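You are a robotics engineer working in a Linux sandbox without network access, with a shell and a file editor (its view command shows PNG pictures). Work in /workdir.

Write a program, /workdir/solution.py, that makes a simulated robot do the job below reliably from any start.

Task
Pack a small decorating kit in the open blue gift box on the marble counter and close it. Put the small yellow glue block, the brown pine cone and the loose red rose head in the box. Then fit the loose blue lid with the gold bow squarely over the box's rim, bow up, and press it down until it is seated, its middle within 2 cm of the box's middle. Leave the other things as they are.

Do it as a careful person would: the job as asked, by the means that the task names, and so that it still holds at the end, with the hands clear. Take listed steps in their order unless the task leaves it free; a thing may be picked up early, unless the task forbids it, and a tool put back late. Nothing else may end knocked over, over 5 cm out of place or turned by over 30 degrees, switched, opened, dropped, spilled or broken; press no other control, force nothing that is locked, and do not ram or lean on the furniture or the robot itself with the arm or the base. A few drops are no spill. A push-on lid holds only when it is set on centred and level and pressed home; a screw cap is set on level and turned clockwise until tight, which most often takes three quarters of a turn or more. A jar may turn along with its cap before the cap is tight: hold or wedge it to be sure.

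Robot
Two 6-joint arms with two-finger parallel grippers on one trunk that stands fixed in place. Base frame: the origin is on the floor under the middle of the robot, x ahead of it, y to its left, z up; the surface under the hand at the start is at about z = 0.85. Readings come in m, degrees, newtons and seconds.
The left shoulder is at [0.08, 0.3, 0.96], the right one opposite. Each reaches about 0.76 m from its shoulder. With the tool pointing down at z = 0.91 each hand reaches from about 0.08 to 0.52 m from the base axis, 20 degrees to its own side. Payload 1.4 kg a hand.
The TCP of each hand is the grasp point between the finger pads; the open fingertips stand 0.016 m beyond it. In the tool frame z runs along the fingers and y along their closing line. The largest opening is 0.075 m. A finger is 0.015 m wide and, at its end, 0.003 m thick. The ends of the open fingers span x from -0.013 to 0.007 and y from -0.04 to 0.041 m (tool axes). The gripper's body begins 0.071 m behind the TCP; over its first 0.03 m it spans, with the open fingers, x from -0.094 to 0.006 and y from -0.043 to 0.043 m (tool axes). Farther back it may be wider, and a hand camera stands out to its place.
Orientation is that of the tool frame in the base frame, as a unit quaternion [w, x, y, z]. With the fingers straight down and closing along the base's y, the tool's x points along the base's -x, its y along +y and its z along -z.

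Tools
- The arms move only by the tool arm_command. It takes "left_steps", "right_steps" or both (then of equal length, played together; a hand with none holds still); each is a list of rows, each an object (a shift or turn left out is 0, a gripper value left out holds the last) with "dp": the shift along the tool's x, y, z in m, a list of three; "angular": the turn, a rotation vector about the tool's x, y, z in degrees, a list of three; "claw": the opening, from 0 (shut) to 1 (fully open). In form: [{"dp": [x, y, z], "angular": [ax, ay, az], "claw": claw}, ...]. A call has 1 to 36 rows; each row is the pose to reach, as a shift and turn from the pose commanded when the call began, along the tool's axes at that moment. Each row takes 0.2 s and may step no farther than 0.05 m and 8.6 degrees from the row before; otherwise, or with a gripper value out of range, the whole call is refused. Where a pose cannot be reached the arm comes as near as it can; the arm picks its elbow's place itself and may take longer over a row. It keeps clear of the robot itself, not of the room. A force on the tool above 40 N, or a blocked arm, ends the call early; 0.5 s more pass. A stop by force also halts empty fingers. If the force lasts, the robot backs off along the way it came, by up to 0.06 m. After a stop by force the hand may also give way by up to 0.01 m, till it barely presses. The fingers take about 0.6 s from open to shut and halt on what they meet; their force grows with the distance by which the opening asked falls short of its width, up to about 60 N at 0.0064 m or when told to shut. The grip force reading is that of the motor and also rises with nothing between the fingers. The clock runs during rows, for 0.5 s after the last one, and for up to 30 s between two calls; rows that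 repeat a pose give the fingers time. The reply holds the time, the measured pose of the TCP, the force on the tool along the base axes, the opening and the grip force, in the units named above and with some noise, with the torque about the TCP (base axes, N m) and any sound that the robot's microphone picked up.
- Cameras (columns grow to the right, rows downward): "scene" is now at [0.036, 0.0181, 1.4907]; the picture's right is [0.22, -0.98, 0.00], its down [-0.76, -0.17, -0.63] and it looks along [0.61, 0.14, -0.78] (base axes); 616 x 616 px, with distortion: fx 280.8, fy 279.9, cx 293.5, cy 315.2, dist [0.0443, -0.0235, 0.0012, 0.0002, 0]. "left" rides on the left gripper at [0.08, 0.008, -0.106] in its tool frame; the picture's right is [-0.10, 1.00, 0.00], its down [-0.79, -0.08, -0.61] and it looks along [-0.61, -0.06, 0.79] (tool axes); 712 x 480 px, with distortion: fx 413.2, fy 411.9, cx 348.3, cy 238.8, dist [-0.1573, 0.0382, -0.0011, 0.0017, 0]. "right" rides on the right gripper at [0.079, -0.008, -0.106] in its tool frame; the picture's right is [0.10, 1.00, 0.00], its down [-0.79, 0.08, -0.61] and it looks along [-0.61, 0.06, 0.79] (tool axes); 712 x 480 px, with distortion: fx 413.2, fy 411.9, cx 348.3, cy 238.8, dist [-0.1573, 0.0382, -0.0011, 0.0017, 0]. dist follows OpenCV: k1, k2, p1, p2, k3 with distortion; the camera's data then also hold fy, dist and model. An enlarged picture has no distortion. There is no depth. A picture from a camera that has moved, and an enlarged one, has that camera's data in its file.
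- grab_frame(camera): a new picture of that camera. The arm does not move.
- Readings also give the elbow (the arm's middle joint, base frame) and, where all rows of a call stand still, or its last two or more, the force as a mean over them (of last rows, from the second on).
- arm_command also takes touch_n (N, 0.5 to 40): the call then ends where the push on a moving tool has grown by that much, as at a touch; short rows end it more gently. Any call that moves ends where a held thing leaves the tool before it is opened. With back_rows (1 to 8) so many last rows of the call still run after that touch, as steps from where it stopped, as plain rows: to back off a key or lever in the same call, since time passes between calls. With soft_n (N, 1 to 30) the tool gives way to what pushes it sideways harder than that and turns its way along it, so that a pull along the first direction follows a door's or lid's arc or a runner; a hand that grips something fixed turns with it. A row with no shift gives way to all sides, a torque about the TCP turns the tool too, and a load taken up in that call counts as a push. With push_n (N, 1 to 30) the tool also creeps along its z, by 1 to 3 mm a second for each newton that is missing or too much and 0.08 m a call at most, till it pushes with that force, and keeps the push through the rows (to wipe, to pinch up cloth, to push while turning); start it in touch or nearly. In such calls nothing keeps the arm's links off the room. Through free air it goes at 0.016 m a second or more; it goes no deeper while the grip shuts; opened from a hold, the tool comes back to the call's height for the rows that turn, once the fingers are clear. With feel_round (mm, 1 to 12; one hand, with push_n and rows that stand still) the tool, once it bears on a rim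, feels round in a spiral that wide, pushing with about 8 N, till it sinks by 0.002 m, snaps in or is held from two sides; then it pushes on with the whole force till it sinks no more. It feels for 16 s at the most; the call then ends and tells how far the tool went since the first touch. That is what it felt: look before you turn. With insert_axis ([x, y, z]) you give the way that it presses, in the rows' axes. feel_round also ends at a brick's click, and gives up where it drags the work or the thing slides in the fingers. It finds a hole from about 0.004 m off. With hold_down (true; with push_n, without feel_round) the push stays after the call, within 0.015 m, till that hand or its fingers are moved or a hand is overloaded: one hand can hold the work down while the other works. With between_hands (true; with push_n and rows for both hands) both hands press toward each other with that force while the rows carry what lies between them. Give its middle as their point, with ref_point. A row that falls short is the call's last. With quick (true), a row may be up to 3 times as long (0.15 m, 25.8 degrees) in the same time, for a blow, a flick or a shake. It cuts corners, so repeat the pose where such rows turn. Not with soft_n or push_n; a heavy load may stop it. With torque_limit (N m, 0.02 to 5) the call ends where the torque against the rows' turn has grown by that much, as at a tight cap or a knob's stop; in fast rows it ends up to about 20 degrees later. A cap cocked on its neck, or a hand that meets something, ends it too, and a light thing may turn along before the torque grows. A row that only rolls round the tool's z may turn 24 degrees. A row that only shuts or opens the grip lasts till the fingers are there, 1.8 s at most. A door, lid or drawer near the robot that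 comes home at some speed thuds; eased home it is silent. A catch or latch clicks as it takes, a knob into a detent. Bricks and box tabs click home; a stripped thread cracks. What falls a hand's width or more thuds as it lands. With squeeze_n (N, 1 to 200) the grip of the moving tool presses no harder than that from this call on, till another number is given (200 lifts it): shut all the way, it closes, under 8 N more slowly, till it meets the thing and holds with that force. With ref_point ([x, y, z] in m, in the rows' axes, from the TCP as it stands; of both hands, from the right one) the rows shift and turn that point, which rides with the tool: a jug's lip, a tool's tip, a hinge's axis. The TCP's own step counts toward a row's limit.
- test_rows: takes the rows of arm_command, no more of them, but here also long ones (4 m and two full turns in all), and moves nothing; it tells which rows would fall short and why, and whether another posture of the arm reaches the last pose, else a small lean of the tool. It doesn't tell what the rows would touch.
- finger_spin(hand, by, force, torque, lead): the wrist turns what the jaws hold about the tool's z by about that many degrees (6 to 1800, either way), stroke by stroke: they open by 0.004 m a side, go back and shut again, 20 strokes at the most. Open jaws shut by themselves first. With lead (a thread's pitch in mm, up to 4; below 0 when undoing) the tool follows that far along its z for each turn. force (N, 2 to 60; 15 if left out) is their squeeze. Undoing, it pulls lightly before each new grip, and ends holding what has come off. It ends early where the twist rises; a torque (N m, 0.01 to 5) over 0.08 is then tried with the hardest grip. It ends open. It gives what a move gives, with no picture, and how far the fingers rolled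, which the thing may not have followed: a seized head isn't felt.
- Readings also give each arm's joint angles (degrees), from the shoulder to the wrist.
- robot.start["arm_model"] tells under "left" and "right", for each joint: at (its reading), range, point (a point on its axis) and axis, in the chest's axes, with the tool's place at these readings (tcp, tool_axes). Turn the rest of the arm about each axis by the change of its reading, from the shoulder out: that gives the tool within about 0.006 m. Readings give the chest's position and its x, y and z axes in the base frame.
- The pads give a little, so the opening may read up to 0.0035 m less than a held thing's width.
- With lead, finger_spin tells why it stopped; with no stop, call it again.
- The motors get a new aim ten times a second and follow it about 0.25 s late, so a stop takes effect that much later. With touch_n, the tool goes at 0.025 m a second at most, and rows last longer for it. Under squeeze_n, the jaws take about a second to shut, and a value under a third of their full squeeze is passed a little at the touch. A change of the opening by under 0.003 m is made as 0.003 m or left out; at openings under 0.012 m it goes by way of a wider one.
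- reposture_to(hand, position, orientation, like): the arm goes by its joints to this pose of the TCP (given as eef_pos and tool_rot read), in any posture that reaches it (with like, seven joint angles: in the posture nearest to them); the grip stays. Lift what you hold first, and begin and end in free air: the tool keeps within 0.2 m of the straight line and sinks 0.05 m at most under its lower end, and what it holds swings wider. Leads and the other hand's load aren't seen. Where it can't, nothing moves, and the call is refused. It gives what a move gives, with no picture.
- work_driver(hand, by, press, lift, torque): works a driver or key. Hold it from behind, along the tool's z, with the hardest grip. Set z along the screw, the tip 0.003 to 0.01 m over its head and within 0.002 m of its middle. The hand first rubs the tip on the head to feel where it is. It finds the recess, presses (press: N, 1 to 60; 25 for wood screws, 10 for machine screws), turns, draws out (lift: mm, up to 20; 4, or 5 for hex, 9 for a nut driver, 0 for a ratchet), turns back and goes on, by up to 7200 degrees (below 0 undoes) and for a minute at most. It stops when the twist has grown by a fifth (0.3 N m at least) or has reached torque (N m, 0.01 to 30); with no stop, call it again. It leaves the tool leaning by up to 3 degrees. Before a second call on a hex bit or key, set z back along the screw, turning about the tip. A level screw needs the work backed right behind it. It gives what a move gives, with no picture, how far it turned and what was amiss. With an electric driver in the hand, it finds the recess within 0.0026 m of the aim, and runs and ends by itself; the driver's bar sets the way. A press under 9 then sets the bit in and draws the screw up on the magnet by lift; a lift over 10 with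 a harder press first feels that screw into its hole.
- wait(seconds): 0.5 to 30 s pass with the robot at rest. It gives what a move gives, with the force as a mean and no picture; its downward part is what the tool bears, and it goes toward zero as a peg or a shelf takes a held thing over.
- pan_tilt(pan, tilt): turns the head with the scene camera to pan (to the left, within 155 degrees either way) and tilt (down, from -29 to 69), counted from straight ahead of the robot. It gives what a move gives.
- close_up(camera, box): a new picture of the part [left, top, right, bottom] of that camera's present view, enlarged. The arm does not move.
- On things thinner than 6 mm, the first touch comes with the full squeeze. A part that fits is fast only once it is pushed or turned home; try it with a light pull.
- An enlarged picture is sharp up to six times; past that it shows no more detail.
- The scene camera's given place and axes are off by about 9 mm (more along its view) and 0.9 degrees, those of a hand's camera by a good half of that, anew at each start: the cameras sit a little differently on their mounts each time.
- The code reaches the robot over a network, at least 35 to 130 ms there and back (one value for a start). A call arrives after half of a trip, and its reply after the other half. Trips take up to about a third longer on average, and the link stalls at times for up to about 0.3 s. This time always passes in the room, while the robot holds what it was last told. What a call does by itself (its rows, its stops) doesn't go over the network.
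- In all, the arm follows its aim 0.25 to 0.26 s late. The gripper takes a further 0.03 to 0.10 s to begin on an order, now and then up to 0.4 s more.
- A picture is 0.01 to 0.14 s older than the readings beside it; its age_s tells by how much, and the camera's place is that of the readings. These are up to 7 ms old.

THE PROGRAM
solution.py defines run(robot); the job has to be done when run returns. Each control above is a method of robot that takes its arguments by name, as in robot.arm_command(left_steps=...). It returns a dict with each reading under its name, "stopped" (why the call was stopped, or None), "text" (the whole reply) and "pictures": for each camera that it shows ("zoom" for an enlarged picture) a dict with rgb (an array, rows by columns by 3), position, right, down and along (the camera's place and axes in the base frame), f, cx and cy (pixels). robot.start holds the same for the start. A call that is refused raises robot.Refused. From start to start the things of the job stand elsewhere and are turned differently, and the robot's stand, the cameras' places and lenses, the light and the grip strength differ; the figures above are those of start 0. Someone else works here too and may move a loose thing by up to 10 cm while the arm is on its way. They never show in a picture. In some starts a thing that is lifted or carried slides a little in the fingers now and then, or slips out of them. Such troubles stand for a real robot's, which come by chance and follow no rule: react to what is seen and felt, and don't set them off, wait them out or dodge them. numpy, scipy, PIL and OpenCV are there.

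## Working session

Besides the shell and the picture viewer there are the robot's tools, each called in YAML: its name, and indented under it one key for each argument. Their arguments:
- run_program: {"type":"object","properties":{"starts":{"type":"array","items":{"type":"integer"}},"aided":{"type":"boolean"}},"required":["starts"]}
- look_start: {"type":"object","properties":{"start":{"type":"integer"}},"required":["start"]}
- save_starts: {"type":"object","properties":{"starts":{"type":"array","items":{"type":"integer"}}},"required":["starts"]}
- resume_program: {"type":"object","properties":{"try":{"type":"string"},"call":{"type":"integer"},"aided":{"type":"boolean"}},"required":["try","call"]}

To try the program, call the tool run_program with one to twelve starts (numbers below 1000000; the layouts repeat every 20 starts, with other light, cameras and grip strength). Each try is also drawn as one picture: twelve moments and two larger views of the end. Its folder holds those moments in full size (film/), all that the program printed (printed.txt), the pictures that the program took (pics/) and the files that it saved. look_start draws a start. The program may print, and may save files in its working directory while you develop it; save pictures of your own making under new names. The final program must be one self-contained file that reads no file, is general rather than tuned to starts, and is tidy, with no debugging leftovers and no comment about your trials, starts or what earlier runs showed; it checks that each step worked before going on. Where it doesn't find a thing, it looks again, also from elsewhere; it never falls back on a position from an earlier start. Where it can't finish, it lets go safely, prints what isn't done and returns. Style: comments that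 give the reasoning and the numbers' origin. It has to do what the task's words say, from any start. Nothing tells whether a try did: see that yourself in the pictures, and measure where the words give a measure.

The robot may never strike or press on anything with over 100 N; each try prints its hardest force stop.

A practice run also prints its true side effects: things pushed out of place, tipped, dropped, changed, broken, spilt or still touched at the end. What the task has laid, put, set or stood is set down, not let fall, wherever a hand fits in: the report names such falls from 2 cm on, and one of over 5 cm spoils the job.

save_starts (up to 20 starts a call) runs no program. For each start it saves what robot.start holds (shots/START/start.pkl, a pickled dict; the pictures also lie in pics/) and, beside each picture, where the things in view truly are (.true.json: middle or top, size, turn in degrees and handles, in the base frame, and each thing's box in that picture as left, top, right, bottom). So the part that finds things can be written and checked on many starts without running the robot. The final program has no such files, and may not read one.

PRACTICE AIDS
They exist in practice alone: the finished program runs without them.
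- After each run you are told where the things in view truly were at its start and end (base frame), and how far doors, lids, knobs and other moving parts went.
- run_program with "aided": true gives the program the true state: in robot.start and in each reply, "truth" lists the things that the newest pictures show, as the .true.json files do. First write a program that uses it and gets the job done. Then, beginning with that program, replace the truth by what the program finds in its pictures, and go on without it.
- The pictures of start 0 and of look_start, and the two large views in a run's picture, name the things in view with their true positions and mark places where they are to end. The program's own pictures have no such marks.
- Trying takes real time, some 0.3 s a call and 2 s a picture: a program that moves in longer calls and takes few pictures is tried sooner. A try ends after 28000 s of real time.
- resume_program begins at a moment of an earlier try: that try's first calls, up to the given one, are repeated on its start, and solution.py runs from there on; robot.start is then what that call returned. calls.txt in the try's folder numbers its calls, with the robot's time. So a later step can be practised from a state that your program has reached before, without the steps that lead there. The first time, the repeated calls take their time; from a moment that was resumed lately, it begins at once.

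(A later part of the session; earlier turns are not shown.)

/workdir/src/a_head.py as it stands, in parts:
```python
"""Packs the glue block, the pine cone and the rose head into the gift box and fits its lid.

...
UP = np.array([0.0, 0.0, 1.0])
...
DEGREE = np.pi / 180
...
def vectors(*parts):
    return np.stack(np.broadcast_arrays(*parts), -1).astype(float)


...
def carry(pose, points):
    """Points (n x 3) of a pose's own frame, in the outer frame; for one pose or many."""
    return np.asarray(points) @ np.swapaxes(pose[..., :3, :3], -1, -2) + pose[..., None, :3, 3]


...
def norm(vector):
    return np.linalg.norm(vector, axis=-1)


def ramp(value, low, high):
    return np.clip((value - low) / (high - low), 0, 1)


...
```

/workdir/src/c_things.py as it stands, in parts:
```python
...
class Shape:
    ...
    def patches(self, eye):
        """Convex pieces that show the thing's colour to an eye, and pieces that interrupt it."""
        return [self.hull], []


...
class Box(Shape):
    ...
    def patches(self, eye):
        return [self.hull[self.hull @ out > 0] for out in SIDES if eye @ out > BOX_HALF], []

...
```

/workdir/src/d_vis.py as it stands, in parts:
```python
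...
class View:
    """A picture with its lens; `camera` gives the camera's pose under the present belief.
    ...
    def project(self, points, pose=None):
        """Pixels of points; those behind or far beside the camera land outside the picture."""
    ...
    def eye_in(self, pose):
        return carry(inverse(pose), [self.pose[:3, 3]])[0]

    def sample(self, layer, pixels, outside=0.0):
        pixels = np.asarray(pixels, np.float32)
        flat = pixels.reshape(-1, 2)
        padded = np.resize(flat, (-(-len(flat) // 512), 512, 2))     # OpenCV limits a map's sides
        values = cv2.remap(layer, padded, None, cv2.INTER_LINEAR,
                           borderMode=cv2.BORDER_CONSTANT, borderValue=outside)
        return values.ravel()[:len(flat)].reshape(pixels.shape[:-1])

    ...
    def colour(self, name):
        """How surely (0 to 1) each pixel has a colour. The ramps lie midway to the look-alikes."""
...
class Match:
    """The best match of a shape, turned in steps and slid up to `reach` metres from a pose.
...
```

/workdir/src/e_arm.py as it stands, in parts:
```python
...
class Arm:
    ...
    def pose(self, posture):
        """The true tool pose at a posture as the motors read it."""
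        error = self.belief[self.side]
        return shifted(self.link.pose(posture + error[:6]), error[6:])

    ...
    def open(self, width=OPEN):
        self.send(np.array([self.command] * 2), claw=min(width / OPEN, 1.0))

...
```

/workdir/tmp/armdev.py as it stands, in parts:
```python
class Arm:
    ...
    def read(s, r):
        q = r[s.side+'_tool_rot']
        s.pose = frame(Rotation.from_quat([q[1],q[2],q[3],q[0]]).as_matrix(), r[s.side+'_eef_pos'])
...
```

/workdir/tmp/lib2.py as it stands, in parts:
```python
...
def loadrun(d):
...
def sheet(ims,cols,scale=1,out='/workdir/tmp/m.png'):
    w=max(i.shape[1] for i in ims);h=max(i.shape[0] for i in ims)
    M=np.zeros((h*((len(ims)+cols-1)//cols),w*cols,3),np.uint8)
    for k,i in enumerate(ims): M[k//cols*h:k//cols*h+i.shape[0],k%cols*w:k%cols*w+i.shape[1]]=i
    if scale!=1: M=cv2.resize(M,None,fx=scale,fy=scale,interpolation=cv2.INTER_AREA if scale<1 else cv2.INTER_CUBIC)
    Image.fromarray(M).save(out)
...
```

```bash
cd /workdir && cat src/h_job.py src/run.py src/dev_log.py build.sh
```

```text
# ---------------------------------------------------------------- the job

class Job:
    """The steps of the job. Each checks its outcome and raises Trouble if it did not work."""

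    def __init__(self, robot):
        self.robot, belief = robot, Belief()
        self.left, self.right = self.arms = [Arm(robot, side, belief) for side in ("left", "right")]
        self.things = [Thing(belief, Box()), Thing(belief, Lid()), Thing(belief, Glue(), GlueOnEdge()),
                       Thing(belief, Cone(), LyingCone()), Thing(belief, Rose())]
        self.box, self.lid, *self.items = self.things
        self.eyes = Eyes(robot, belief, self.arms, self.things)
        self.places, self.measured, self.blocked, self.pressed = [], [], [], False
        DEV["job"] = self  #DEV

    # ---- getting about

    def planner(self, arm):
        self.places += [thing.middle[:2] for thing in self.things
                        if thing.anchor is not None and not thing.holder]
        area = np.min(self.places, 0), np.max(self.places, 0)
        return Planner(arm, self.things, area, self.eyes.edge)

    def travel(self, arm, goal):
        arm.go(self.planner(arm).route(goal))

    @staticmethod
    def berth(arm):
        """Where a hand waits: high and to its own side, out of the scene camera's way."""
        side = np.sign(arm.link.base[1])
        return frame(pointing(side * 0.6, 0.6), [0.29, side * 0.46, TABLE + 0.21])

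    def park(self, *arms):
        for arm in arms:
            if norm(arm.tool[:3, 3] - self.berth(arm)[:3, 3]) > 0.03:
                self.travel(arm, self.berth(arm))

    def other(self, arm):
        return self.left if arm is self.right else self.right

    def begin(self):
        """Clears the view and looks for all things. Nothing near the hands is higher than the box."""
        for arm in self.arms:
            arm.view(self.robot.start["pictures"][arm.side])
            arm.go(between(arm.tool, away(arm.link, arm.tool, 1, 0.13, 0.02, 0, 0.2)))
            arm.view()
            arm.go(between(arm.tool, self.berth(arm)))
        self.robot.pan_tilt(pan=0, tilt=50)
        view = self.eyes.wide()
        say("EDGE", round(self.eyes.edge, 3))  #DEV
        self.places.append([self.eyes.edge + 0.1, 0])
        for thing in self.things:
            self.eyes.search(view, thing, at_box=False)

    def ready(self, arm):
        """Gives an arm the counter to itself; two looks at the box then tell its offsets."""
        self.park(self.other(arm))
        if arm not in self.measured:
            for slant in (0.4, -0.5):
                self.travel(arm, self.planner(arm).lookout(self.box.middle, slant))
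                self.check(arm, self.box)
            self.measured.append(arm)

    # ---- looking

    def check(self, arm, thing):
        """Looks for a thing with the scene camera and a hand's; True if either saw it."""
        view = arm.view()
        seen = self.eyes.sight(self.eyes.close(thing.middle), thing) | self.eyes.sight(view, thing)
        truth_of(thing, arm)  #DEV
        return seen

    def confirm(self, arm, thing, planned):
        """Makes sure that a thing is still about where it was when the hand's way was planned."""
        if not self.check(arm, thing):
            raise Trouble(f"the {thing.name} is not seen where it was")
        step = difference(thing.pose, planned)
        if norm(step[:3]) > 0.015 or thing.period and norm(step[3:]) > 10 * DEGREE:
            raise Trouble(f"the {thing.name} has moved")

    def find(self, thing):
        """Makes sure of a thing's place, looking from elsewhere if need be; False if it is unseen."""
        eyes = self.eyes
        for arms in ([], self.arms):
            self.park(*arms)
            if thing.anchor is not None and eyes.sight(eyes.close(thing.middle), thing):
                return True
        if eyes.search(eyes.wide(), thing):
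            return True
        return any(eyes.search(view, thing) for view in self.other_views(thing))

    def other_views(self, thing):
        """Pictures from the hands' cameras of where a thing may be hidden from the scene camera."""
        box = self.box
        if thing.edges:
            for arm in self.arms:
                self.park(self.other(arm))
                point = np.array([self.eyes.edge + 0.15, arm.link.base[1] / 3, TABLE])
                self.travel(arm, self.planner(arm).lookout(point, 0))
                yield arm.view()
            return
        # Places for an item in the box, and more thinly round it, that no picture has shown yet.
        inner, outer = np.linspace(-0.045, 0.045, 7), np.linspace(-0.15, 0.15, 7)
        points = carry(box.pose, [(x, y, 0.02) for x, y in product(inner, inner)] + [
            (x, y, 0.02) for x, y in product(outer, outer) if max(abs(x), abs(y)) > 0.09])
        points = points[~past_walls(self.eyes.whole.pose[:3, 3], box, points)]
        for arm in (self.right, self.left, self.right):
            if len(points):
                self.ready(arm)
                self.travel(arm, self.planner(arm).peek(box, points))
                view = arm.view()
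                self.eyes.sight(view, box)
                say("PEEK", arm.side, len(points), in_sight(view.camera(), box, points).sum())  #DEV
                points = points[~in_sight(view.camera(), box, points)]
                yield view

    def require(self, thing):
        """Finds a thing. At the box it may be hidden from all sides; it then counts as being there."""
        if thing is self.box and self.eyes.at_box(self.lid) or self.find(thing):
            return
        if thing.edges or not self.eyes.at_box(thing):
            thing.anchor = None
            raise Trouble(f"the {thing.name} is nowhere to be seen")
        print(f"The {thing.name} went into the box, but is not to be seen there.")

    # ---- packing

    def pack(self, item):
        """Takes an item one step nearer to being packed."""
        if not item.holder:
            self.require(self.box)
            self.require(item)
            item.packed = self.eyes.at_box(item)
        if not item.holder and not item.packed:
            self.take(item)
        if item.holder:
            self.put(item.holder, item)

    def take(self, item):
        plans = []
        for arm in sorted(self.arms, key=lambda arm: norm(item.middle - arm.link.base)):
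            plans.append((*self.planner(arm).pick(item, self.box), arm))
            if plans[-1][0] < 2 * Planner.FAILS and plans[-1][1] < Planner.FAILS:
                break
        total, taking, way, width, arm = min(plans, key=lambda plan: plan[0] + 3 * plan[1])
        say("PICK", item.name, type(item.shape).__name__, arm.side, "cost", round(taking, 1), round(total, 1), "width", round(width * 1000), "tilt", round(180 - np.degrees(tilt_of(way[0]))))  #DEV
        if taking > 2 * Planner.FAILS:
            raise Trouble(f"no hand can get at the {item.name}")
        if arm not in self.measured:
            self.ready(arm)
            return self.take(item)
        planned = item.pose

        def follow():
            self.confirm(arm, item, planned)
            return shifted(way, (item.pose - planned)[:3, 3])

        self.ready(arm)
        self.travel(arm, way[-1])
        arm.go(follow()[:2:-1], 0.015, claw=width / OPEN)
        way = follow()
        arm.go(way[2::-1], 0.01)
        say("  err", difference(way[0], arm.tool) * 1000)  #DEV
        arm.settle(way[0], 0.0025)
        say("  err", difference(way[0], arm.tool) * 1000)  #DEV
        arm.shut(item.squeeze)
        say("  width", round(arm.width * 1000, 1), arm.reply[arm.side + "_gripper_force"])  #DEV
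        if arm.width < 0.015:
            raise Trouble(f"the fingers missed the {item.name}")
        # The fingers have centred it between them.
        held = inverse(arm.tool) @ item.pose
        held[1, 3] -= carry(inverse(arm.tool), [item.middle])[0, 1]
        arm.hold(item, held)
        arm.go(self.planner(arm).way_out()[1:], 0.015)

    def put(self, arm, item):
        box = self.box
        self.check(arm, item)
        planner = self.planner(arm)
        way, cost = planner.drop(item, box, self.blocked)
        say("DROP", item.name, "cost", round(cost, 1), "uv", planner.last[:2] * 1000, "turn/tip/bank", np.degrees(planner.last[2:5]), "fall", round(planner.last[5] * 1000), "tilt", round(180 - np.degrees(tilt_of(way[0]))))  #DEV
        if cost > 4 * Planner.FAILS:
            raise Trouble(f"the {item.name} does not go into the box as it is held")
        planned = box.pose
        self.travel(arm, way[-1])
        self.confirm(arm, box, planned)
        way = box.pose @ inverse(planned) @ way
        arm.go(way[:4:-1], 0.012)
        say("  err", difference(way[5], arm.tool) * 1000)  #DEV
        # The arm gives by about 1 mm a newton, so it goes on in short moves and stops when it lags.
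        for first, last in ((4, 3), (2, 2), (1, 1), (0, 0)):
            arm.go(way[last:first + 1][::-1], 0.01, gain=0)
            say("  err", difference(way[last], arm.tool) * 1000, arm.reply[arm.side + "_force"], round(arm.width * 1000, 1))  #DEV
            if (arm.tool - way[last])[2, 3] > 0.01:
                break
        # After two places were blocked, the item may as well be laid on what is there.
        if (arm.tool - way[0])[2, 3] > (0.01 if len(self.blocked) < 2 else 0.03):
            self.blocked.append((inverse(box.pose) @ way[0] @ arm.held)[:2, 3])
            raise Trouble("the hand does not get down into the box")
        self.eyes.close(box.middle); truth_of(item, arm); truth_of(box, arm)  #DEV
        arm.release(arm.width + 0.01).stand(item.pose, 0.004, TABLE + BOX_FLOOR)
        self.blocked = []
        arm.go(way[max(last, 1):], 0.012)
        arm.open()
        item.packed = self.check(arm, item) and self.eyes.at_box(item)

    # ---- closing

    def seated(self):
        """Whether the lid is believed to be seated. On the rim it would be 13 mm or 10 degrees off."""
        pose = self.lid.pose
        return (self.eyes.at_box(self.lid) and abs(pose[2, 3] - TABLE - LID_SEAT) < 0.006
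                and tilt_of(pose) < 4 * DEGREE)

    def close(self, lid):
        """Takes the lid one step nearer to being seated."""
        if not lid.holder:
            self.require(lid)
            self.require(self.box)
            lid.packed = self.pressed and self.seated()
        if not lid.holder and not lid.packed:
            arm, grip, spot = self.lid_plan()
            self.take_lid(arm, *grip)
            if spot is not None:
                self.set_down(arm, shifted(spot, np.array([[0.0], [HOVER]]) * UP) @ inverse(arm.held))
        if lid.holder:
            self.fit(lid.holder)

    def lid_plan(self):
        """The arm that takes the lid, its grip, and the spot where it hands it over, if it has to."""
        lid, box = self.lid, self.box
        planners = [self.planner(arm) for arm in self.arms]
        plans = []
        for planner in planners:
            best, cost = cheapest(partial(planner.closing, lid, box, lid.pose[None]),
                                  Planner.CLOSING_RANGES, 25)
            plans.append((cost, planner.arm, best[1:], None))
        for first, second in permutations(planners):
            def relay(x, y, yaw, *values):
                spot = standing(x, y, yaw)
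                return (first.lid_move(lid, lid.pose[None], spot, *values[:3])
                        + second.closing(lid, box, spot, *values[3:]))

            if min(plan[0] for plan in plans) > 6:
                best, cost = cheapest(
                    relay, first.spots + Planner.GRIP_RANGES + Planner.CLOSING_RANGES, 50)
                plans.append((cost + 2, first.arm, best[3:6], standing(*best[:3])))
        say("LID plans", [(round(p[0], 1), p[1].side, p[2] * [57.3, 1, 57.3], p[3] is not None and p[3][:2, 3] * 1000) for p in plans])  #DEV
        cost, arm, grip, spot = min(plans, key=lambda plan: plan[0])
        if cost > 2 * Planner.FAILS:
            raise Trouble("no hand can take the lid to the box")
        if arm not in self.measured:
            self.ready(arm)
            return self.lid_plan()
        return arm, grip, spot

    def take_lid(self, arm, pitch, end, twist):
        lid, planned, grip = self.lid, self.lid.pose, bow_grip(pitch, end)
        twisted = frame(turn(2, twist)) @ grip
        self.pressed = False
        self.ready(arm)
        self.travel(arm, planned @ twisted @ STAND_OFF)
        self.confirm(arm, lid, planned)
        goal = lid.pose @ twisted
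        arm.go(between(arm.tool, goal), 0.012)
        arm.settle(goal)
        arm.shut(lid.squeeze)
        say("  width", round(arm.width * 1000, 1), arm.reply[arm.side + "_gripper_force"])  #DEV
        if not arm.EMPTY < arm.width < 0.022:
            raise Trouble("the fingers did not get the bow's knot")
        arm.hold(lid, inverse(grip))
        arm.go(between(arm.tool, shifted(arm.tool, HOVER * UP)), 0.015)
        self.check(arm, lid)
        say("  held vs plan", difference(arm.held, inverse(grip)) * 1000)  #DEV

    def set_down(self, arm, way):
        """Sets the hand's load on the counter, by a way up from there."""
        self.travel(arm, way[-1])
        arm.go(way[::-1], 0.01, gain=0)
        arm.press(way[0], 2)
        arm.press(arm.tool, 0)
        thing = arm.release(OPEN)
        thing.stand(thing.pose, 0.01)
        arm.go(way[1:], 0.015)

    def fit(self, arm):
        lid, box, eyes = self.lid, self.box, self.eyes
        seats = np.array([seat(box, quarter) for quarter in range(4)])
        costs = self.planner(arm).bow_ways(lid, seats, inverse(arm.held))
        quarter = costs.argmin()
        say("FIT costs", costs)  #DEV
        if costs.min() > 2 * Planner.FAILS:
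            raise Trouble("the lid does not go onto the box as it is held")

        def look():
            """Measures box and lid in one picture, and gives the tool's way for them."""
            view, planned = eyes.close(box.middle + 0.07 * UP, 0.14), box.pose
            if not eyes.sight(view, box) or norm(difference(box.pose, planned)[:3]) > 0.01:
                raise Trouble("the box is not seen where it was")
            if not (eyes.sight(view, lid) or eyes.sight(arm.view(), lid)):
                raise Trouble("the lid is not seen in the hand")
            say("  rel", difference(lid.pose, seat(box, quarter)) * np.repeat([1000, 57.3], 3), *true_rel())  #DEV
            return hook(seat(box, quarter), arm.link.base) @ inverse(arm.held)

        self.travel(arm, shifted(seats[quarter], HOVER * UP) @ inverse(arm.held))
        arm.go(between(arm.tool, look()[0]), 0.015)
        stages = look()
        arm.settle(stages[0])
        for stage in stages[1:]:
            arm.go(stage, 0.004, gain=0)
        arm.press(stages[-1], 8)
        say("  err", difference(stages[-1], arm.tool) * 1000)  #DEV
        if (arm.tool - stages[-1])[2, 3] > 0.007:
            raise Trouble("the lid has come down on the rim")
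        arm.press(stages[-1], 25)
        arm.press(stages[-1], 0)
        self.pressed = True
        arm.release(OPEN)
        arm.go(between(arm.tool, shifted(arm.tool, HOVER * UP)), 0.015)
        self.check(arm, lid)
        self.park(arm)

    # ---- trouble

    def recover(self, unload):
        """Notes a lost load and backs the hands out into free air; to `unload`, sets a load down."""
        for arm in self.arms:
            thing = arm.load
            if thing:
                arm.shut(thing.squeeze)
            if thing and arm.width < arm.EMPTY:
                say("LOST", thing.name, thing.middle * 1000)  #DEV
                arm.release(arm.width)
                if not self.eyes.at_box(thing):
                    thing.stand(thing.pose)
                elif thing.edges:
                    thing.free(standing(*thing.pose[:2, 3], yaw_of(thing.pose), TABLE + thing.on_box), 0.01)
                else:
                    thing.stand(thing.pose, height=TABLE + thing.on_box)
            elif not thing and arm.EMPTY < arm.width < 0.05:
                arm.open(arm.width + 0.01)
            if arm.tool[2, 3] < TABLE + 0.15:
                arm.move(self.planner(arm).way_out()[1:], 0.012)
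            if arm.load and unload:
                self.set_down(arm, self.planner(arm).set_down(arm.load.middle))
                arm.move(self.planner(arm).way_out()[1:], 0.012)
            if not arm.load and arm.width < OPEN - 0.001:
                arm.open()

    def attempt(self, step, *arguments):
        """Runs a step, and tells whether it went through."""
        try:
            step(*arguments)
        except (Trouble, self.robot.Refused) as trouble:
            print(f"Mishap: {trouble}.")
            say("MISHAP", trouble)  #DEV
            return False
        return True

    def persist(self, step, thing):
        """Repeats a step till its thing is in place. A load is taken anew after three mishaps."""
        mishaps = 0
        for _ in range(12):
            if thing.packed:
                return
            if self.attempt(step, thing):
                continue
            mishaps = mishaps + 1 if thing.holder else 0
            self.attempt(self.recover, mishaps >= 3)
            if thing.anchor is None or self.box.anchor is None:
                break
        self.attempt(self.recover, True)

    def work(self):
        self.begin()
        for item in self.items:
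            self.persist(self.pack, item)
        # Before the lid goes on, none of the kit may be left lying on the counter.
        self.park(*self.arms)
        view = self.eyes.wide()
        for item in self.items:
            if item.packed and self.eyes.search(view, item, at_box=False):
                item.packed = False
        for item in self.items:
            self.persist(self.pack, item)
        if all(item.packed for item in self.items):
            self.persist(self.close, self.lid)


def run(robot):
    robot = Logged(robot)  #DEV
    job = Job(robot)
    if not job.attempt(job.work):
        job.attempt(job.recover, True)
    job.attempt(job.park, *job.arms)
    for item in job.items:
        if not item.packed:
            print(f"Not done: the {item.name} is not in the box.")
    print("The kit is packed and the box is closed." if job.lid.packed
          else "Not done: the lid is not seated on the box.")
    robot.save()  #DEV


# ---- development logger
import pickle as _pk, time as _time
DEV = {"t0": _time.time(), "lines": []}
np.set_printoptions(suppress=True, linewidth=220, precision=1)
_LOG = open("log.txt", "a")
def say(*a):
    print("[%3d %s]" % (DEV["log"].n if "log" in DEV else 0, DEV["log"].pic if "log" in DEV else ""), *a, flush=True, file=_LOG)
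class Logged:
    def __init__(self, robot):
        self.truth = {}; self._r = robot; self.Refused = robot.Refused; self.start = robot.start
        self.log = [("start", {}, self._slim(robot.start))]; self.n = 0; self.pic = ""
        DEV["log"] = self
    def _slim(self, r):
        r = dict(r); r["pictures"] = {k: {a: b for a, b in p.items() if a != "rgb"} for k, p in r.get("pictures", {}).items()}
        for t in r.get("truth", []) or []:
            if hasattr(self, "truth"): self.truth[t["name"]] = t
        return r
    def __getattr__(self, name):
        def call(**kw):
            r = getattr(self._r, name)(**kw)
            self.n += 1
            if "camera" in kw: self.pic = kw["camera"][0] + ("z" if name == "close_up" else "")
            self.log.append((name, kw, self._slim(r)))
            if name == "arm_command":
                extra = [l for l in r["text"].split("\n") if not l.startswith(("t:", "left", "right", "chest", "head"))]
                if r["stopped"] or extra: say("REPLY", r["stopped"], [e[:300] for e in extra if not e.startswith("tru")])
            return r
        return call
    def note(self, key, value):
        self.log[-1][2].setdefault("notes", {})[key] = value
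    def save(self):
        _pk.dump(self.log, open("log.pkl", "wb"))
        say("real time %.0f s" % (_time.time() - DEV["t0"]))
def true_of(name):
    t = DEV["log"].truth.get(name)
    return t and (t["centre"], t["yaw"], t["tilt"], t["foot_top_z"])
def true_rel():
    a, b = true_of("box lid"), true_of("gift box")
    return ("TRUE", (np.array(a[0]) - b[0]) * 1000 - [0, 0, 48.5], (a[1] - b[1] + 45) % 90 - 45, a[2]) if a and b else ()
def truth_of(thing, arm):
    t = true_of({"lid": "box lid"}.get(thing.name, thing.name))
    if t: say("    TRUE", thing.name, t, "est-true", (thing.middle - t[0]) * 1000)
#!/bin/bash
# dev build: ./build.sh [tmp/exp.py] ; final build: ./build.sh final
cd /workdir
if [ "$1" = final ]; then
  cat src/[a-z]_*.py src/run.py | grep -v '#DEV' > solution.py
else
  cat src/[a-z]_*.py src/dev_log.py src/run.py $1 > solution.py
fi
python -m py_compile solution.py && wc -l solution.py
```

```bash
cd /workdir && cat tmp/replay.py; for f in tmp/o1.txt tmp/o2.txt; do echo == $f; tail -n 5 $f; done; ls -la tmp/cases; cat tmp/show.py; cat tmp/lib2.py
```

```text
# replay.py RUN : runs that run's solution on its logged replies; dumps every Eyes.layer case
import sys,os,pickle,glob,numpy as np
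from PIL import Image
run=sys.argv[1]; d='/workdir/runs/'+run; log=pickle.load(open(d+'/log.pkl','rb'))
files=[f for f in sorted(glob.glob(d+'/pics/*.png')) if not os.path.basename(f).startswith('000')]
os.makedirs('/workdir/tmp/rp',exist_ok=True); os.chdir('/workdir/tmp/rp')
rgb=lambda f:np.array(Image.open(f).convert('RGB'))
class R:
    class Refused(Exception): pass
    n=0; it=iter(files)
    start=log[0][2]
    for k,p in start['pictures'].items(): p['rgb']=rgb(f'{d}/pics/000_{k}.png'); p['file']=f'{d}/pics/000_{k}.png'
    def __getattr__(s,name):
        def call(**kw):
            R.n+=1; nm,_,r=log[R.n]; assert nm==name,(R.n,nm,name)
            if name in('grab_frame','close_up'):
                f=next(R.it)
                for p in r['pictures'].values(): p['rgb']=rgb(f); p['file']=f
            return r
        return call
G={}; exec(open(d+'/solution.py').read(),G); cases=[]
vi=G['View'].__init__
def init(s,p,*a): s.picture={k:v for k,v in p.items() if k!='rgb'}; s.n=R.n; s.truth={t['name']:t for t in log[R.n][2].get('truth') or []}; vi(s,p,*a)
G['View'].__init__=init
ly=G['Eyes'].layer
def layer(s,view,thing,anywhere=False):
    out=ly(s,view,thing,anywhere)
    if not anywhere and not(cases and cases[-1]['n']==view.n and cases[-1]['name']==thing.name):
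        cases.append(dict(run=run,n=view.n,pic=view.picture,cam=view.pose,marble=view.marble,hidden=np.packbits(view.hidden>0),name=thing.name,shape=type(thing.shape).__name__,pose=thing.pose,held=bool(thing.holder),
          truth=view.truth,all=dict(G['DEV']['log'].truth),box=None if s.box.anchor is None else s.box.pose))
    return out
G['Eyes'].layer=layer
try: G['run'](R())
except Exception as e: print('ended',R.n,repr(e)[:200])
pickle.dump(cases,open(f'/workdir/tmp/cases/{run}.pkl','wb')); print(run,len(cases),'cases',R.n,'of',len(log))
== tmp/o1.txt
Mishap: the rose head is not seen where it was.
Mishap: the right arm stopped in row 6 (right hand): the held thing left the tool.
Mishap: the left arm stopped in row 14 (left hand): the held thing left the tool.
The kit is packed and the box is closed.
015_start15 104 cases 235 of 236
== tmp/o2.txt
Not done: the lid is not seated on the box.
015_start7 95 cases 227 of 228
Mishap: the right arm stopped in row 7 (right hand): the held thing left the tool.
The kit is packed and the box is closed.
015_start8 81 cases 197 of 198
total 13240
drwxr-xr-x 2 agent agent    4096 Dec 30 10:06 .
drwxr-xr-x 4 agent agent    4096 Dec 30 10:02 ..
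-rw-r--r-- 1 agent agent 5023581 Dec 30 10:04 015_start15.pkl
-rw-r--r-- 1 agent agent 4595939 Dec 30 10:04 015_start7.pkl
-rw-r--r-- 1 agent agent 3920332 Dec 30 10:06 015_start8.pkl
exec(open('/workdir/tmp/lib2.py').read())
# show.py RUN:n,n ... (picture calls at or before n) with colour layers
ims=[]; H=int(os.environ.get('H',300))
for a in sys.argv[1:]:
    r,ns=a.split(':'); log,pics=loadrun('runs/'+r)
    idx=[k for k,l in enumerate(log) if l[0] in('grab_frame','close_up')]
    marb={}
    for e in pics:
        if e['kind']=='grab_frame' and marb.get(e['cam']) is None: marb[e['cam']]=toldview(getpic(e)).marble
        if len(marb)==3 and all(m is not None for m in marb.values()): break
    for n in map(int,ns.split(',')):
        n=max(k for k in idx if k<=n); e=pics[idx.index(n)]; p=getpic(e); v=View(p,lambda:camera_pose(p),marb.get(e['cam']))
        im=cv2.resize(p['rgb'],None,fx=H/p['rgb'].shape[0],fy=H/p['rgb'].shape[0],interpolation=cv2.INTER_AREA); ly=cv2.resize(layers(v),im.shape[1::-1])
        cv2.putText(im,f'{r[-7:]}:{n}',(3,14),0,.5,(255,0,255),1)
        ims.append(np.r_[im,ly] if os.environ.get('L') else im)
sheet(ims,int(os.environ.get('C',3)))
import glob,json,pickle,os,re,time,sys
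from PIL import Image
for f in sorted(glob.glob('/workdir/src/[a-z]_*.py')): exec(compile(open(f).read(),f,'exec'))
say=lambda *a: print(*a)
DEV={}
np.set_printoptions(suppress=True,linewidth=200,precision=2)
def loadpic(path):
    p=json.load(open(path[:-4]+'.json')); p['rgb']=np.array(Image.open(path).convert('RGB')); return p
def loadrun(d):
    log=pickle.load(open(d+'/log.pkl','rb'))
    files=sorted(glob.glob(d+'/pics/*.png')); files=[f for f in files if not os.path.basename(f).startswith('000')]
    it=iter(files); out=[]; last={}
    for name,kw,r in log:
        for k,v in r.items():
            if k.startswith(('left_','right_')): last[k]=v
        if name in('grab_frame','close_up'):
            out.append(dict(file=next(it),cam=kw['camera'],kind=name,reply=r,state=dict(last),pic=list(r['pictures'].values())[0]))
    return log,out
def getpic(e):
    p=dict(e['pic']); p['rgb']=np.array(Image.open(e['file']).convert('RGB')); return p
def toolpose(r,h):
    q=r[h+'_tool_rot']; return frame(Rotation.from_quat([q[1],q[2],q[3],q[0]]).as_matrix(),r[h+'_eef_pos'])
def truepose(t): return standing(t['centre'][0],t['centre'][1],np.radians(t['yaw']+90*(t['name']=='box lid')))
def truth(s): return {t['name'].replace('box lid','lid'):t for f in glob.glob(f'/workdir/shots/{s}/pics/*.true.json') for t in json.load(open(f))['things']}
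def toldview(p): return View(p,lambda:camera_pose(p))
STARTS=[s for s in range(20) if s!=3]
def sheet(ims,cols,scale=1,out='/workdir/tmp/m.png'):
    w=max(i.shape[1] for i in ims);h=max(i.shape[0] for i in ims)
    M=np.zeros((h*((len(ims)+cols-1)//cols),w*cols,3),np.uint8)
    for k,i in enumerate(ims): M[k//cols*h:k//cols*h+i.shape[0],k%cols*w:k%cols*w+i.shape[1]]=i
    if scale!=1: M=cv2.resize(M,None,fx=scale,fy=scale,interpolation=cv2.INTER_AREA if scale<1 else cv2.INTER_CUBIC)
    Image.fromarray(M).save(out)
def layers(v):
    im=np.zeros(v.rgb.shape,np.float32)+30
    for n,c in dict(blue=(0,80,255),yellow=(255,255,0),brown=(0,255,160),red=(255,0,0)).items(): im+=v.colour(n)[...,None]*np.array(c)
    return im.clip(0,255).astype(np.uint8)
```

```bash
cd /workdir && cat > tmp/cs.py <<'EOF'
exec(open('/workdir/tmp/lib2.py').read())
SH={c.__name__:c for c in (Glue,GlueOnEdge,Cone,LyingCone,Rose,Box,Lid)}
ALT={'glue block':('Glue','GlueOnEdge'),'pine cone':('Cone','LyingCone'),'rose head':('Rose',),'gift box':('Box',),'lid':('Lid',)}
def cases(pat='*'):
    return [c for f in sorted(glob.glob(f'/workdir/tmp/cases/{pat}.pkl')) for c in pickle.load(open(f,'rb'))]
def caseview(c):
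    p=dict(c['pic']); p['rgb']=np.array(Image.open(p['file']).convert('RGB'))
    v=View(p,lambda:c['cam'],c['marble']); n=v.cool.size
    v.hidden=np.float32(np.unpackbits(c['hidden'])[:n].reshape(v.cool.shape)); v.raw=p['rgb']
    return v
def tname(c): return {'lid':'box lid'}.get(c['name'],c['name'])
def crop(v,centre,half,size=200,im=None):
    s=np.linspace(-half,half,size); g=np.float32(centre+vectors(s,s[:,None]))
    return cv2.remap(v.raw if im is None else im,g,None,cv2.INTER_LINEAR)
def outline(im,v,shape,pose,centre,half,col):
    size=im.shape[0]
    for piece in shape.patches(v.eye_in(pose))[0]:
        px=(v.project(carry(pose,piece))-centre+half)/(2*half)*(size-1)
        cv2.polylines(im,[cv2.convexHull(np.int32(px*16))],True,col,1,cv2.LINE_AA,4)
EOF
cat > tmp/t30.py <<'EOF'
exec(open('/workdir/tmp/cs.py').read())
name=sys.argv[1]; ims=[]
cs=[c for c in cases(sys.argv[2] if len(sys.argv)>2 else '*') if c['name']==name]
print(len(cs))
for c in cs[::int(os.environ.get('S',1))][:40]:
    v=caseview(c); sh=SH[c['shape']](); layer=(v.colour(sh.colour)-.5)*(1-v.hidden)
    m=Match(v,layer,sh,c['pose'],0.02,4*DEGREE)
    mid=m.pose[:3,3]+sh.high/2*m.pose[:3,2]; ce=v.project(mid); half=0.04*v.focal[0]/norm(mid-v.pose[:3,3])
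    a=crop(v,ce,half,150); b=crop(v,ce,half,150,np.uint8(np.dstack([v.colour(sh.colour)*255]*2+[v.hidden*150])))
    outline(b,v,sh,m.pose,ce,half,(255,0,255))
    cv2.putText(a,f"{c['run'][9:]}:{c['n']} {m.score:.2f} {m.seen:.2f}",(2,12),0,.4,(0,0,255),1)
    ims.append(np.r_[a,b])
sheet(ims,10)
EOF
python tmp/t30.py "rose head"; ls tmp/cases
```

```text
63
015_start0.pkl
015_start15.pkl
015_start7.pkl
015_start8.pkl
```

View /workdir/tmp/m.png

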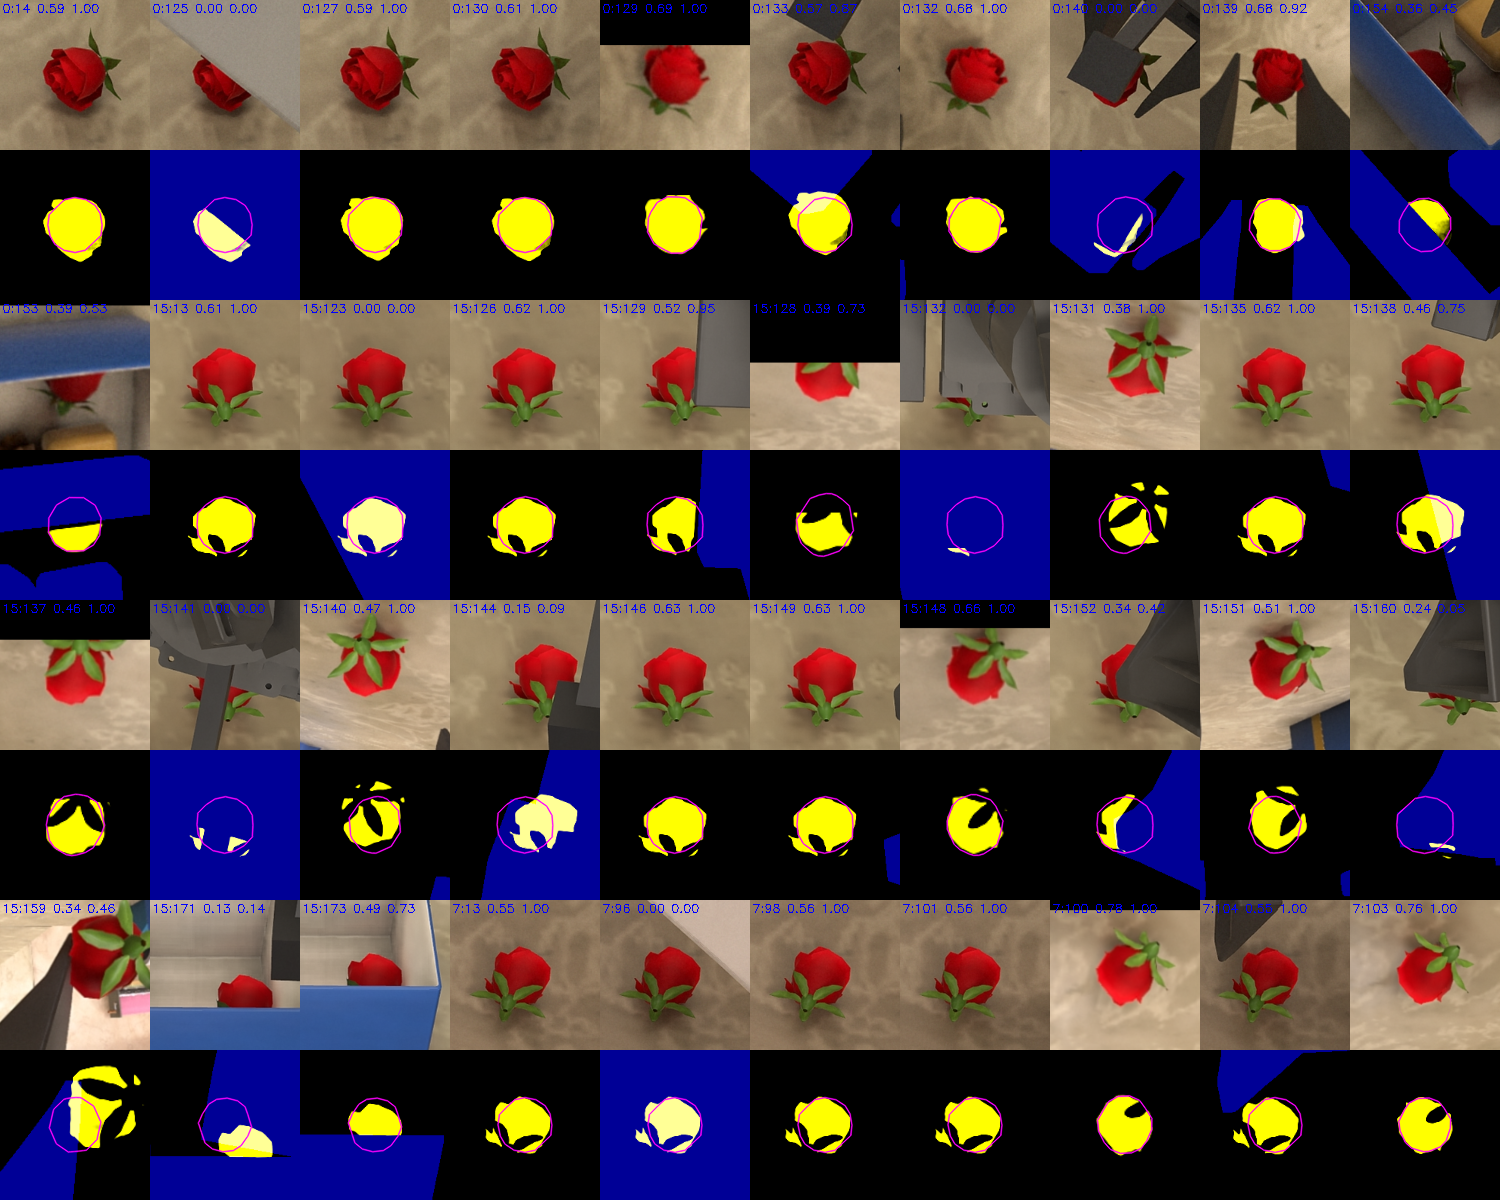

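```bash
cd /workdir && S=2 python tmp/t30.py "pine cone"; ls tmp/cases
```

```text
74
015_start0.pkl
015_start15.pkl
015_start7.pkl
015_start8.pkl
```

View /workdir/tmp/m.png

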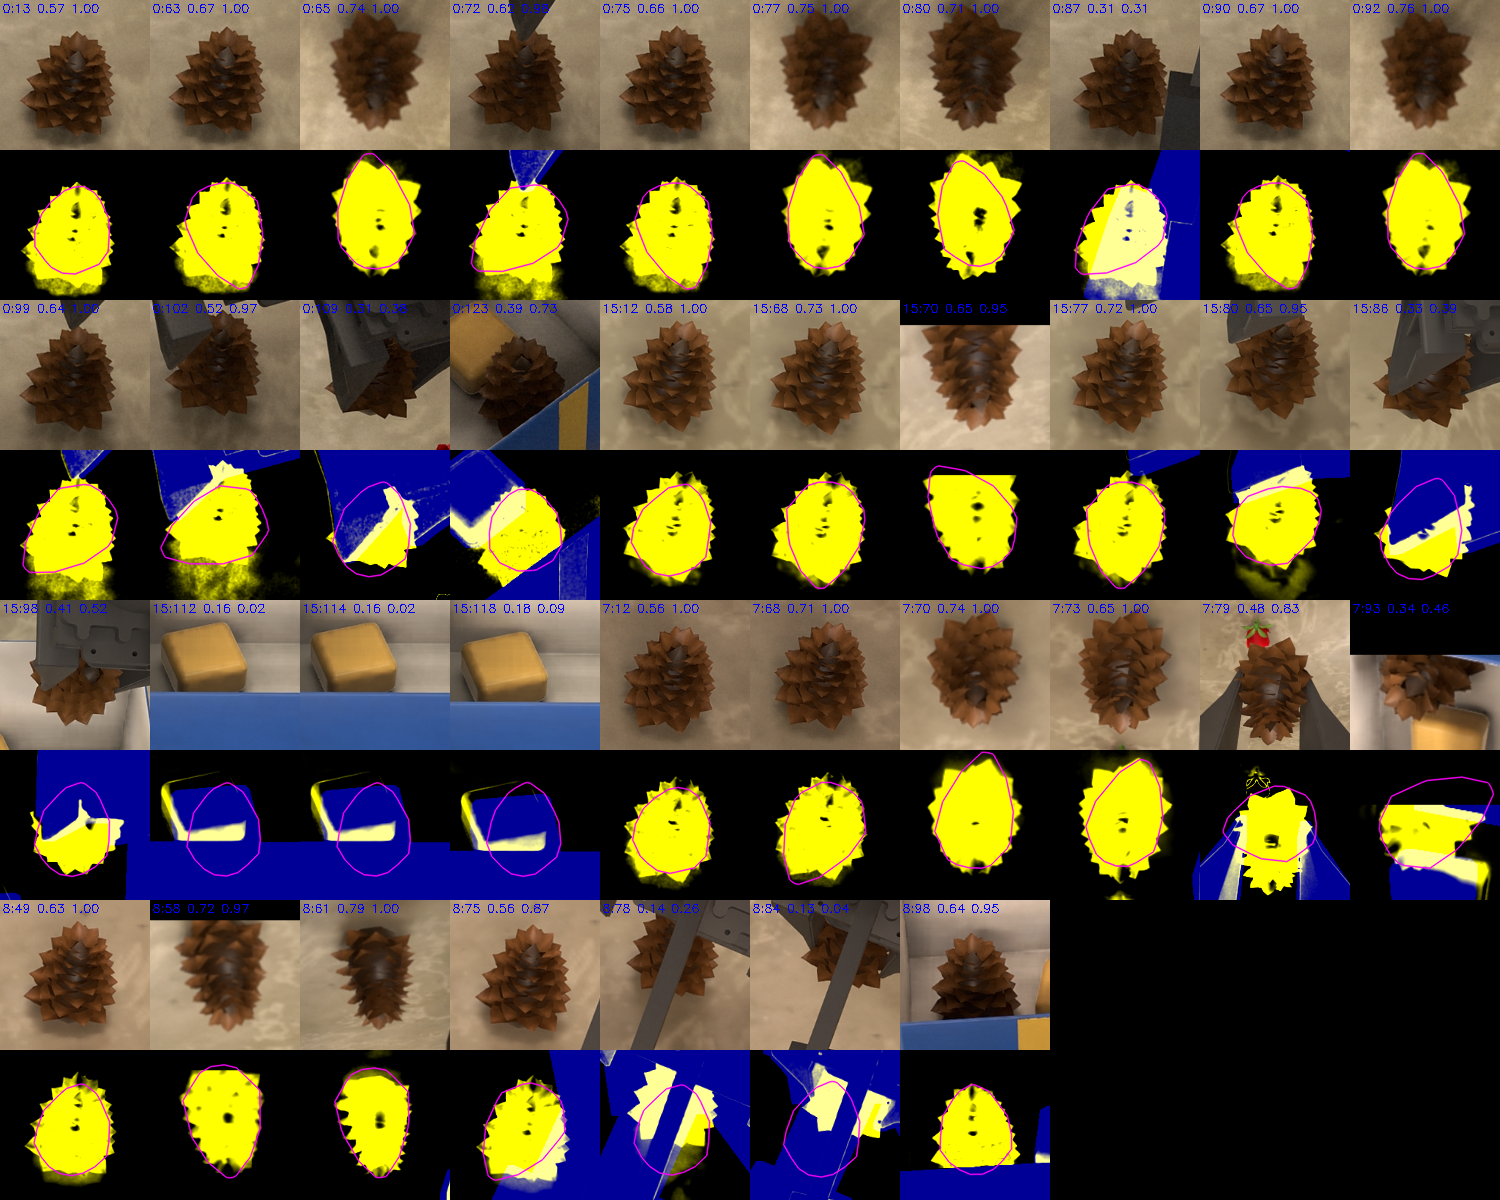

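```bash
cd /workdir && cat > tmp/t31.py <<'EOF'
exec(open('/workdir/tmp/lib2.py').read())
# all pictures of earlier aided runs with a lying cone / glue on edge / tilted lid
for d in sorted(glob.glob('/workdir/runs/01[2-5]_start*')):
    if not os.path.exists(d+'/log.pkl'): continue
    try: log,pics=loadrun(d)
    except Exception as e: print(d,'x',repr(e)[:50]); continue
    idx=[k for k,l in enumerate(log) if l[0] in('grab_frame','close_up')]
    for name in ('pine cone','glue block','box lid'):
        out=[]
        for n,e in zip(idx,pics):
            for t in e['reply'].get('truth') or []:
                if t['name']==name and t['tilt']>25 and t['foot_top_z'][0]<0.86: out.append((n,e['cam'][0]+e['kind'][0],round(t['tilt']),round(t['foot_top_z'][1]-.85,3)))
        if out: print(d[-11:],name,len(out),out[:14])
EOF
python tmp/t31.py; python - <<'EOF'
import pickle
log=pickle.load(open('/workdir/runs/015_start7/log.pkl','rb'))
print([t for t in log[12][2]['truth']][:3])
EOF
```

```text
/012_start0 pine cone 4 [(66, 'rg', 102, 0.048), (67, 'sc', 102, 0.048), (69, 'rg', 102, 0.048), (70, 'sc', 102, 0.048)]
012_start17 pine cone 25 [(71, 'rg', 52, 0.077), (72, 'sc', 52, 0.077), (73, 'sc', 52, 0.077), (75, 'sc', 52, 0.077), (76, 'sc', 52, 0.077), (78, 'rg', 52, 0.077), (79, 'sc', 52, 0.077), (81, 'rg', 52, 0.077), (82, 'sc', 52, 0.077), (88, 'rg', 52, 0.077), (89, 'sc', 52, 0.077), (91, 'rg', 52, 0.077), (92, 'sc', 52, 0.077), (95, 'sc', 52, 0.077)]
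/012_start8 pine cone 18 [(144, 'sc', 102, 0.052), (146, 'rg', 102, 0.052), (147, 'sc', 102, 0.052), (149, 'rg', 102, 0.052), (150, 'sc', 102, 0.052), (156, 'rg', 102, 0.052), (157, 'sc', 102, 0.052), (159, 'rg', 102, 0.052), (160, 'sc', 102, 0.052), (161, 'rg', 102, 0.052), (162, 'sc', 102, 0.052), (164, 'rg', 102, 0.052), (165, 'sc', 102, 0.052), (168, 'sc', 102, 0.052)]
015_start15 pine cone 10 [(107, 'sc', 42, 0.081), (111, 'rg', 102, 0.052), (112, 'sc', 102, 0.052), (113, 'sc', 102, 0.052), (114, 'sc', 102, 0.052), (116, 'sc', 102, 0.052), (121, 'rg', 102, 0.052), (122, 'sc', 102, 0.052), (123, 'sc', 102, 0.052), (126, 'sc', 102, 0.052)]
/015_start7 box lid 7 [(215, 'sc', 37, 0.156), (217, 'sc', 37, 0.156), (218, 'sg', 37, 0.156), (219, 'sc', 37, 0.156), (220, 'sc', 37, 0.156), (222, 'lg', 37, 0.156), (225, 'rg', 37, 0.156)]
[{'name': 'glue block', 'centre': [0.426, -0.257, 0.861], 'size': [0.04, 0.04, 0.022], 'yaw': 108.0, 'tilt': 0, 'foot_top_z': [0.85, 0.872]}, {'name': 'gift box', 'centre': [0.513, 0.001, 0.898], 'size': [0.131, 0.131, 0.097], 'yaw': -15.0, 'tilt': 0, 'foot_top_z': [0.85, 0.947]}, {'name': 'pine cone', 'centre': [0.463, -0.16, 0.878], 'size': [0.044, 0.044, 0.056], 'yaw': 138.0, 'tilt': 0, 'foot_top_z': [0.85, 0.906]}]
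```

```bash
cd /workdir && ls tmp/cases; cat > tmp/t32.py <<'EOF'
exec(open('/workdir/tmp/cs.py').read())
# chroma planes for cone / rose crops
name=sys.argv[1]; ims=[]
cs=[c for c in cases() if c['name']==name and not c['held']]
sel=[]
for c in cs:
    v=caseview(c); sh=SH[c['shape']](); mid=c['pose'][:3,3]+sh.high/2*UP; ce=v.project(mid)
    if v.sample(v.hidden,ce[None],1.0)[0]>0: continue
    sel.append((c,v,ce,0.045*v.focal[0]/norm(mid-v.pose[:3,3])))
for c,v,ce,half in sel[::max(len(sel)//10,1)][:10]:
    m=np.float32(v.marble); r,g,b=np.moveaxis(np.log((v.rgb+8)/(m+8)),-1,0)
    cm=lambda a,lo,hi: cv2.applyColorMap(np.uint8(ramp(a,lo,hi)*255),cv2.COLORMAP_JET)[...,::-1].copy()
    col=[crop(v,ce,half,150)]+[crop(v,ce,half,150,cm(*x)) for x in ((g,-1.5,0.5),(r-g,-.2,.6),(r-b,-.2,.8),(g-b,-.3,.5))]
    cv2.putText(col[0],f"{c['run'][9:]}:{c['n']}",(2,12),0,.4,(0,0,255),1)
    ims.append(np.concatenate(col))
sheet(ims,10)
EOF
python tmp/t32.py "pine cone"; cp tmp/m.png tmp/m1.png; python tmp/t32.py "rose head"
```

```text
015_start0.pkl
015_start15.pkl
015_start7.pkl
015_start8.pkl
```

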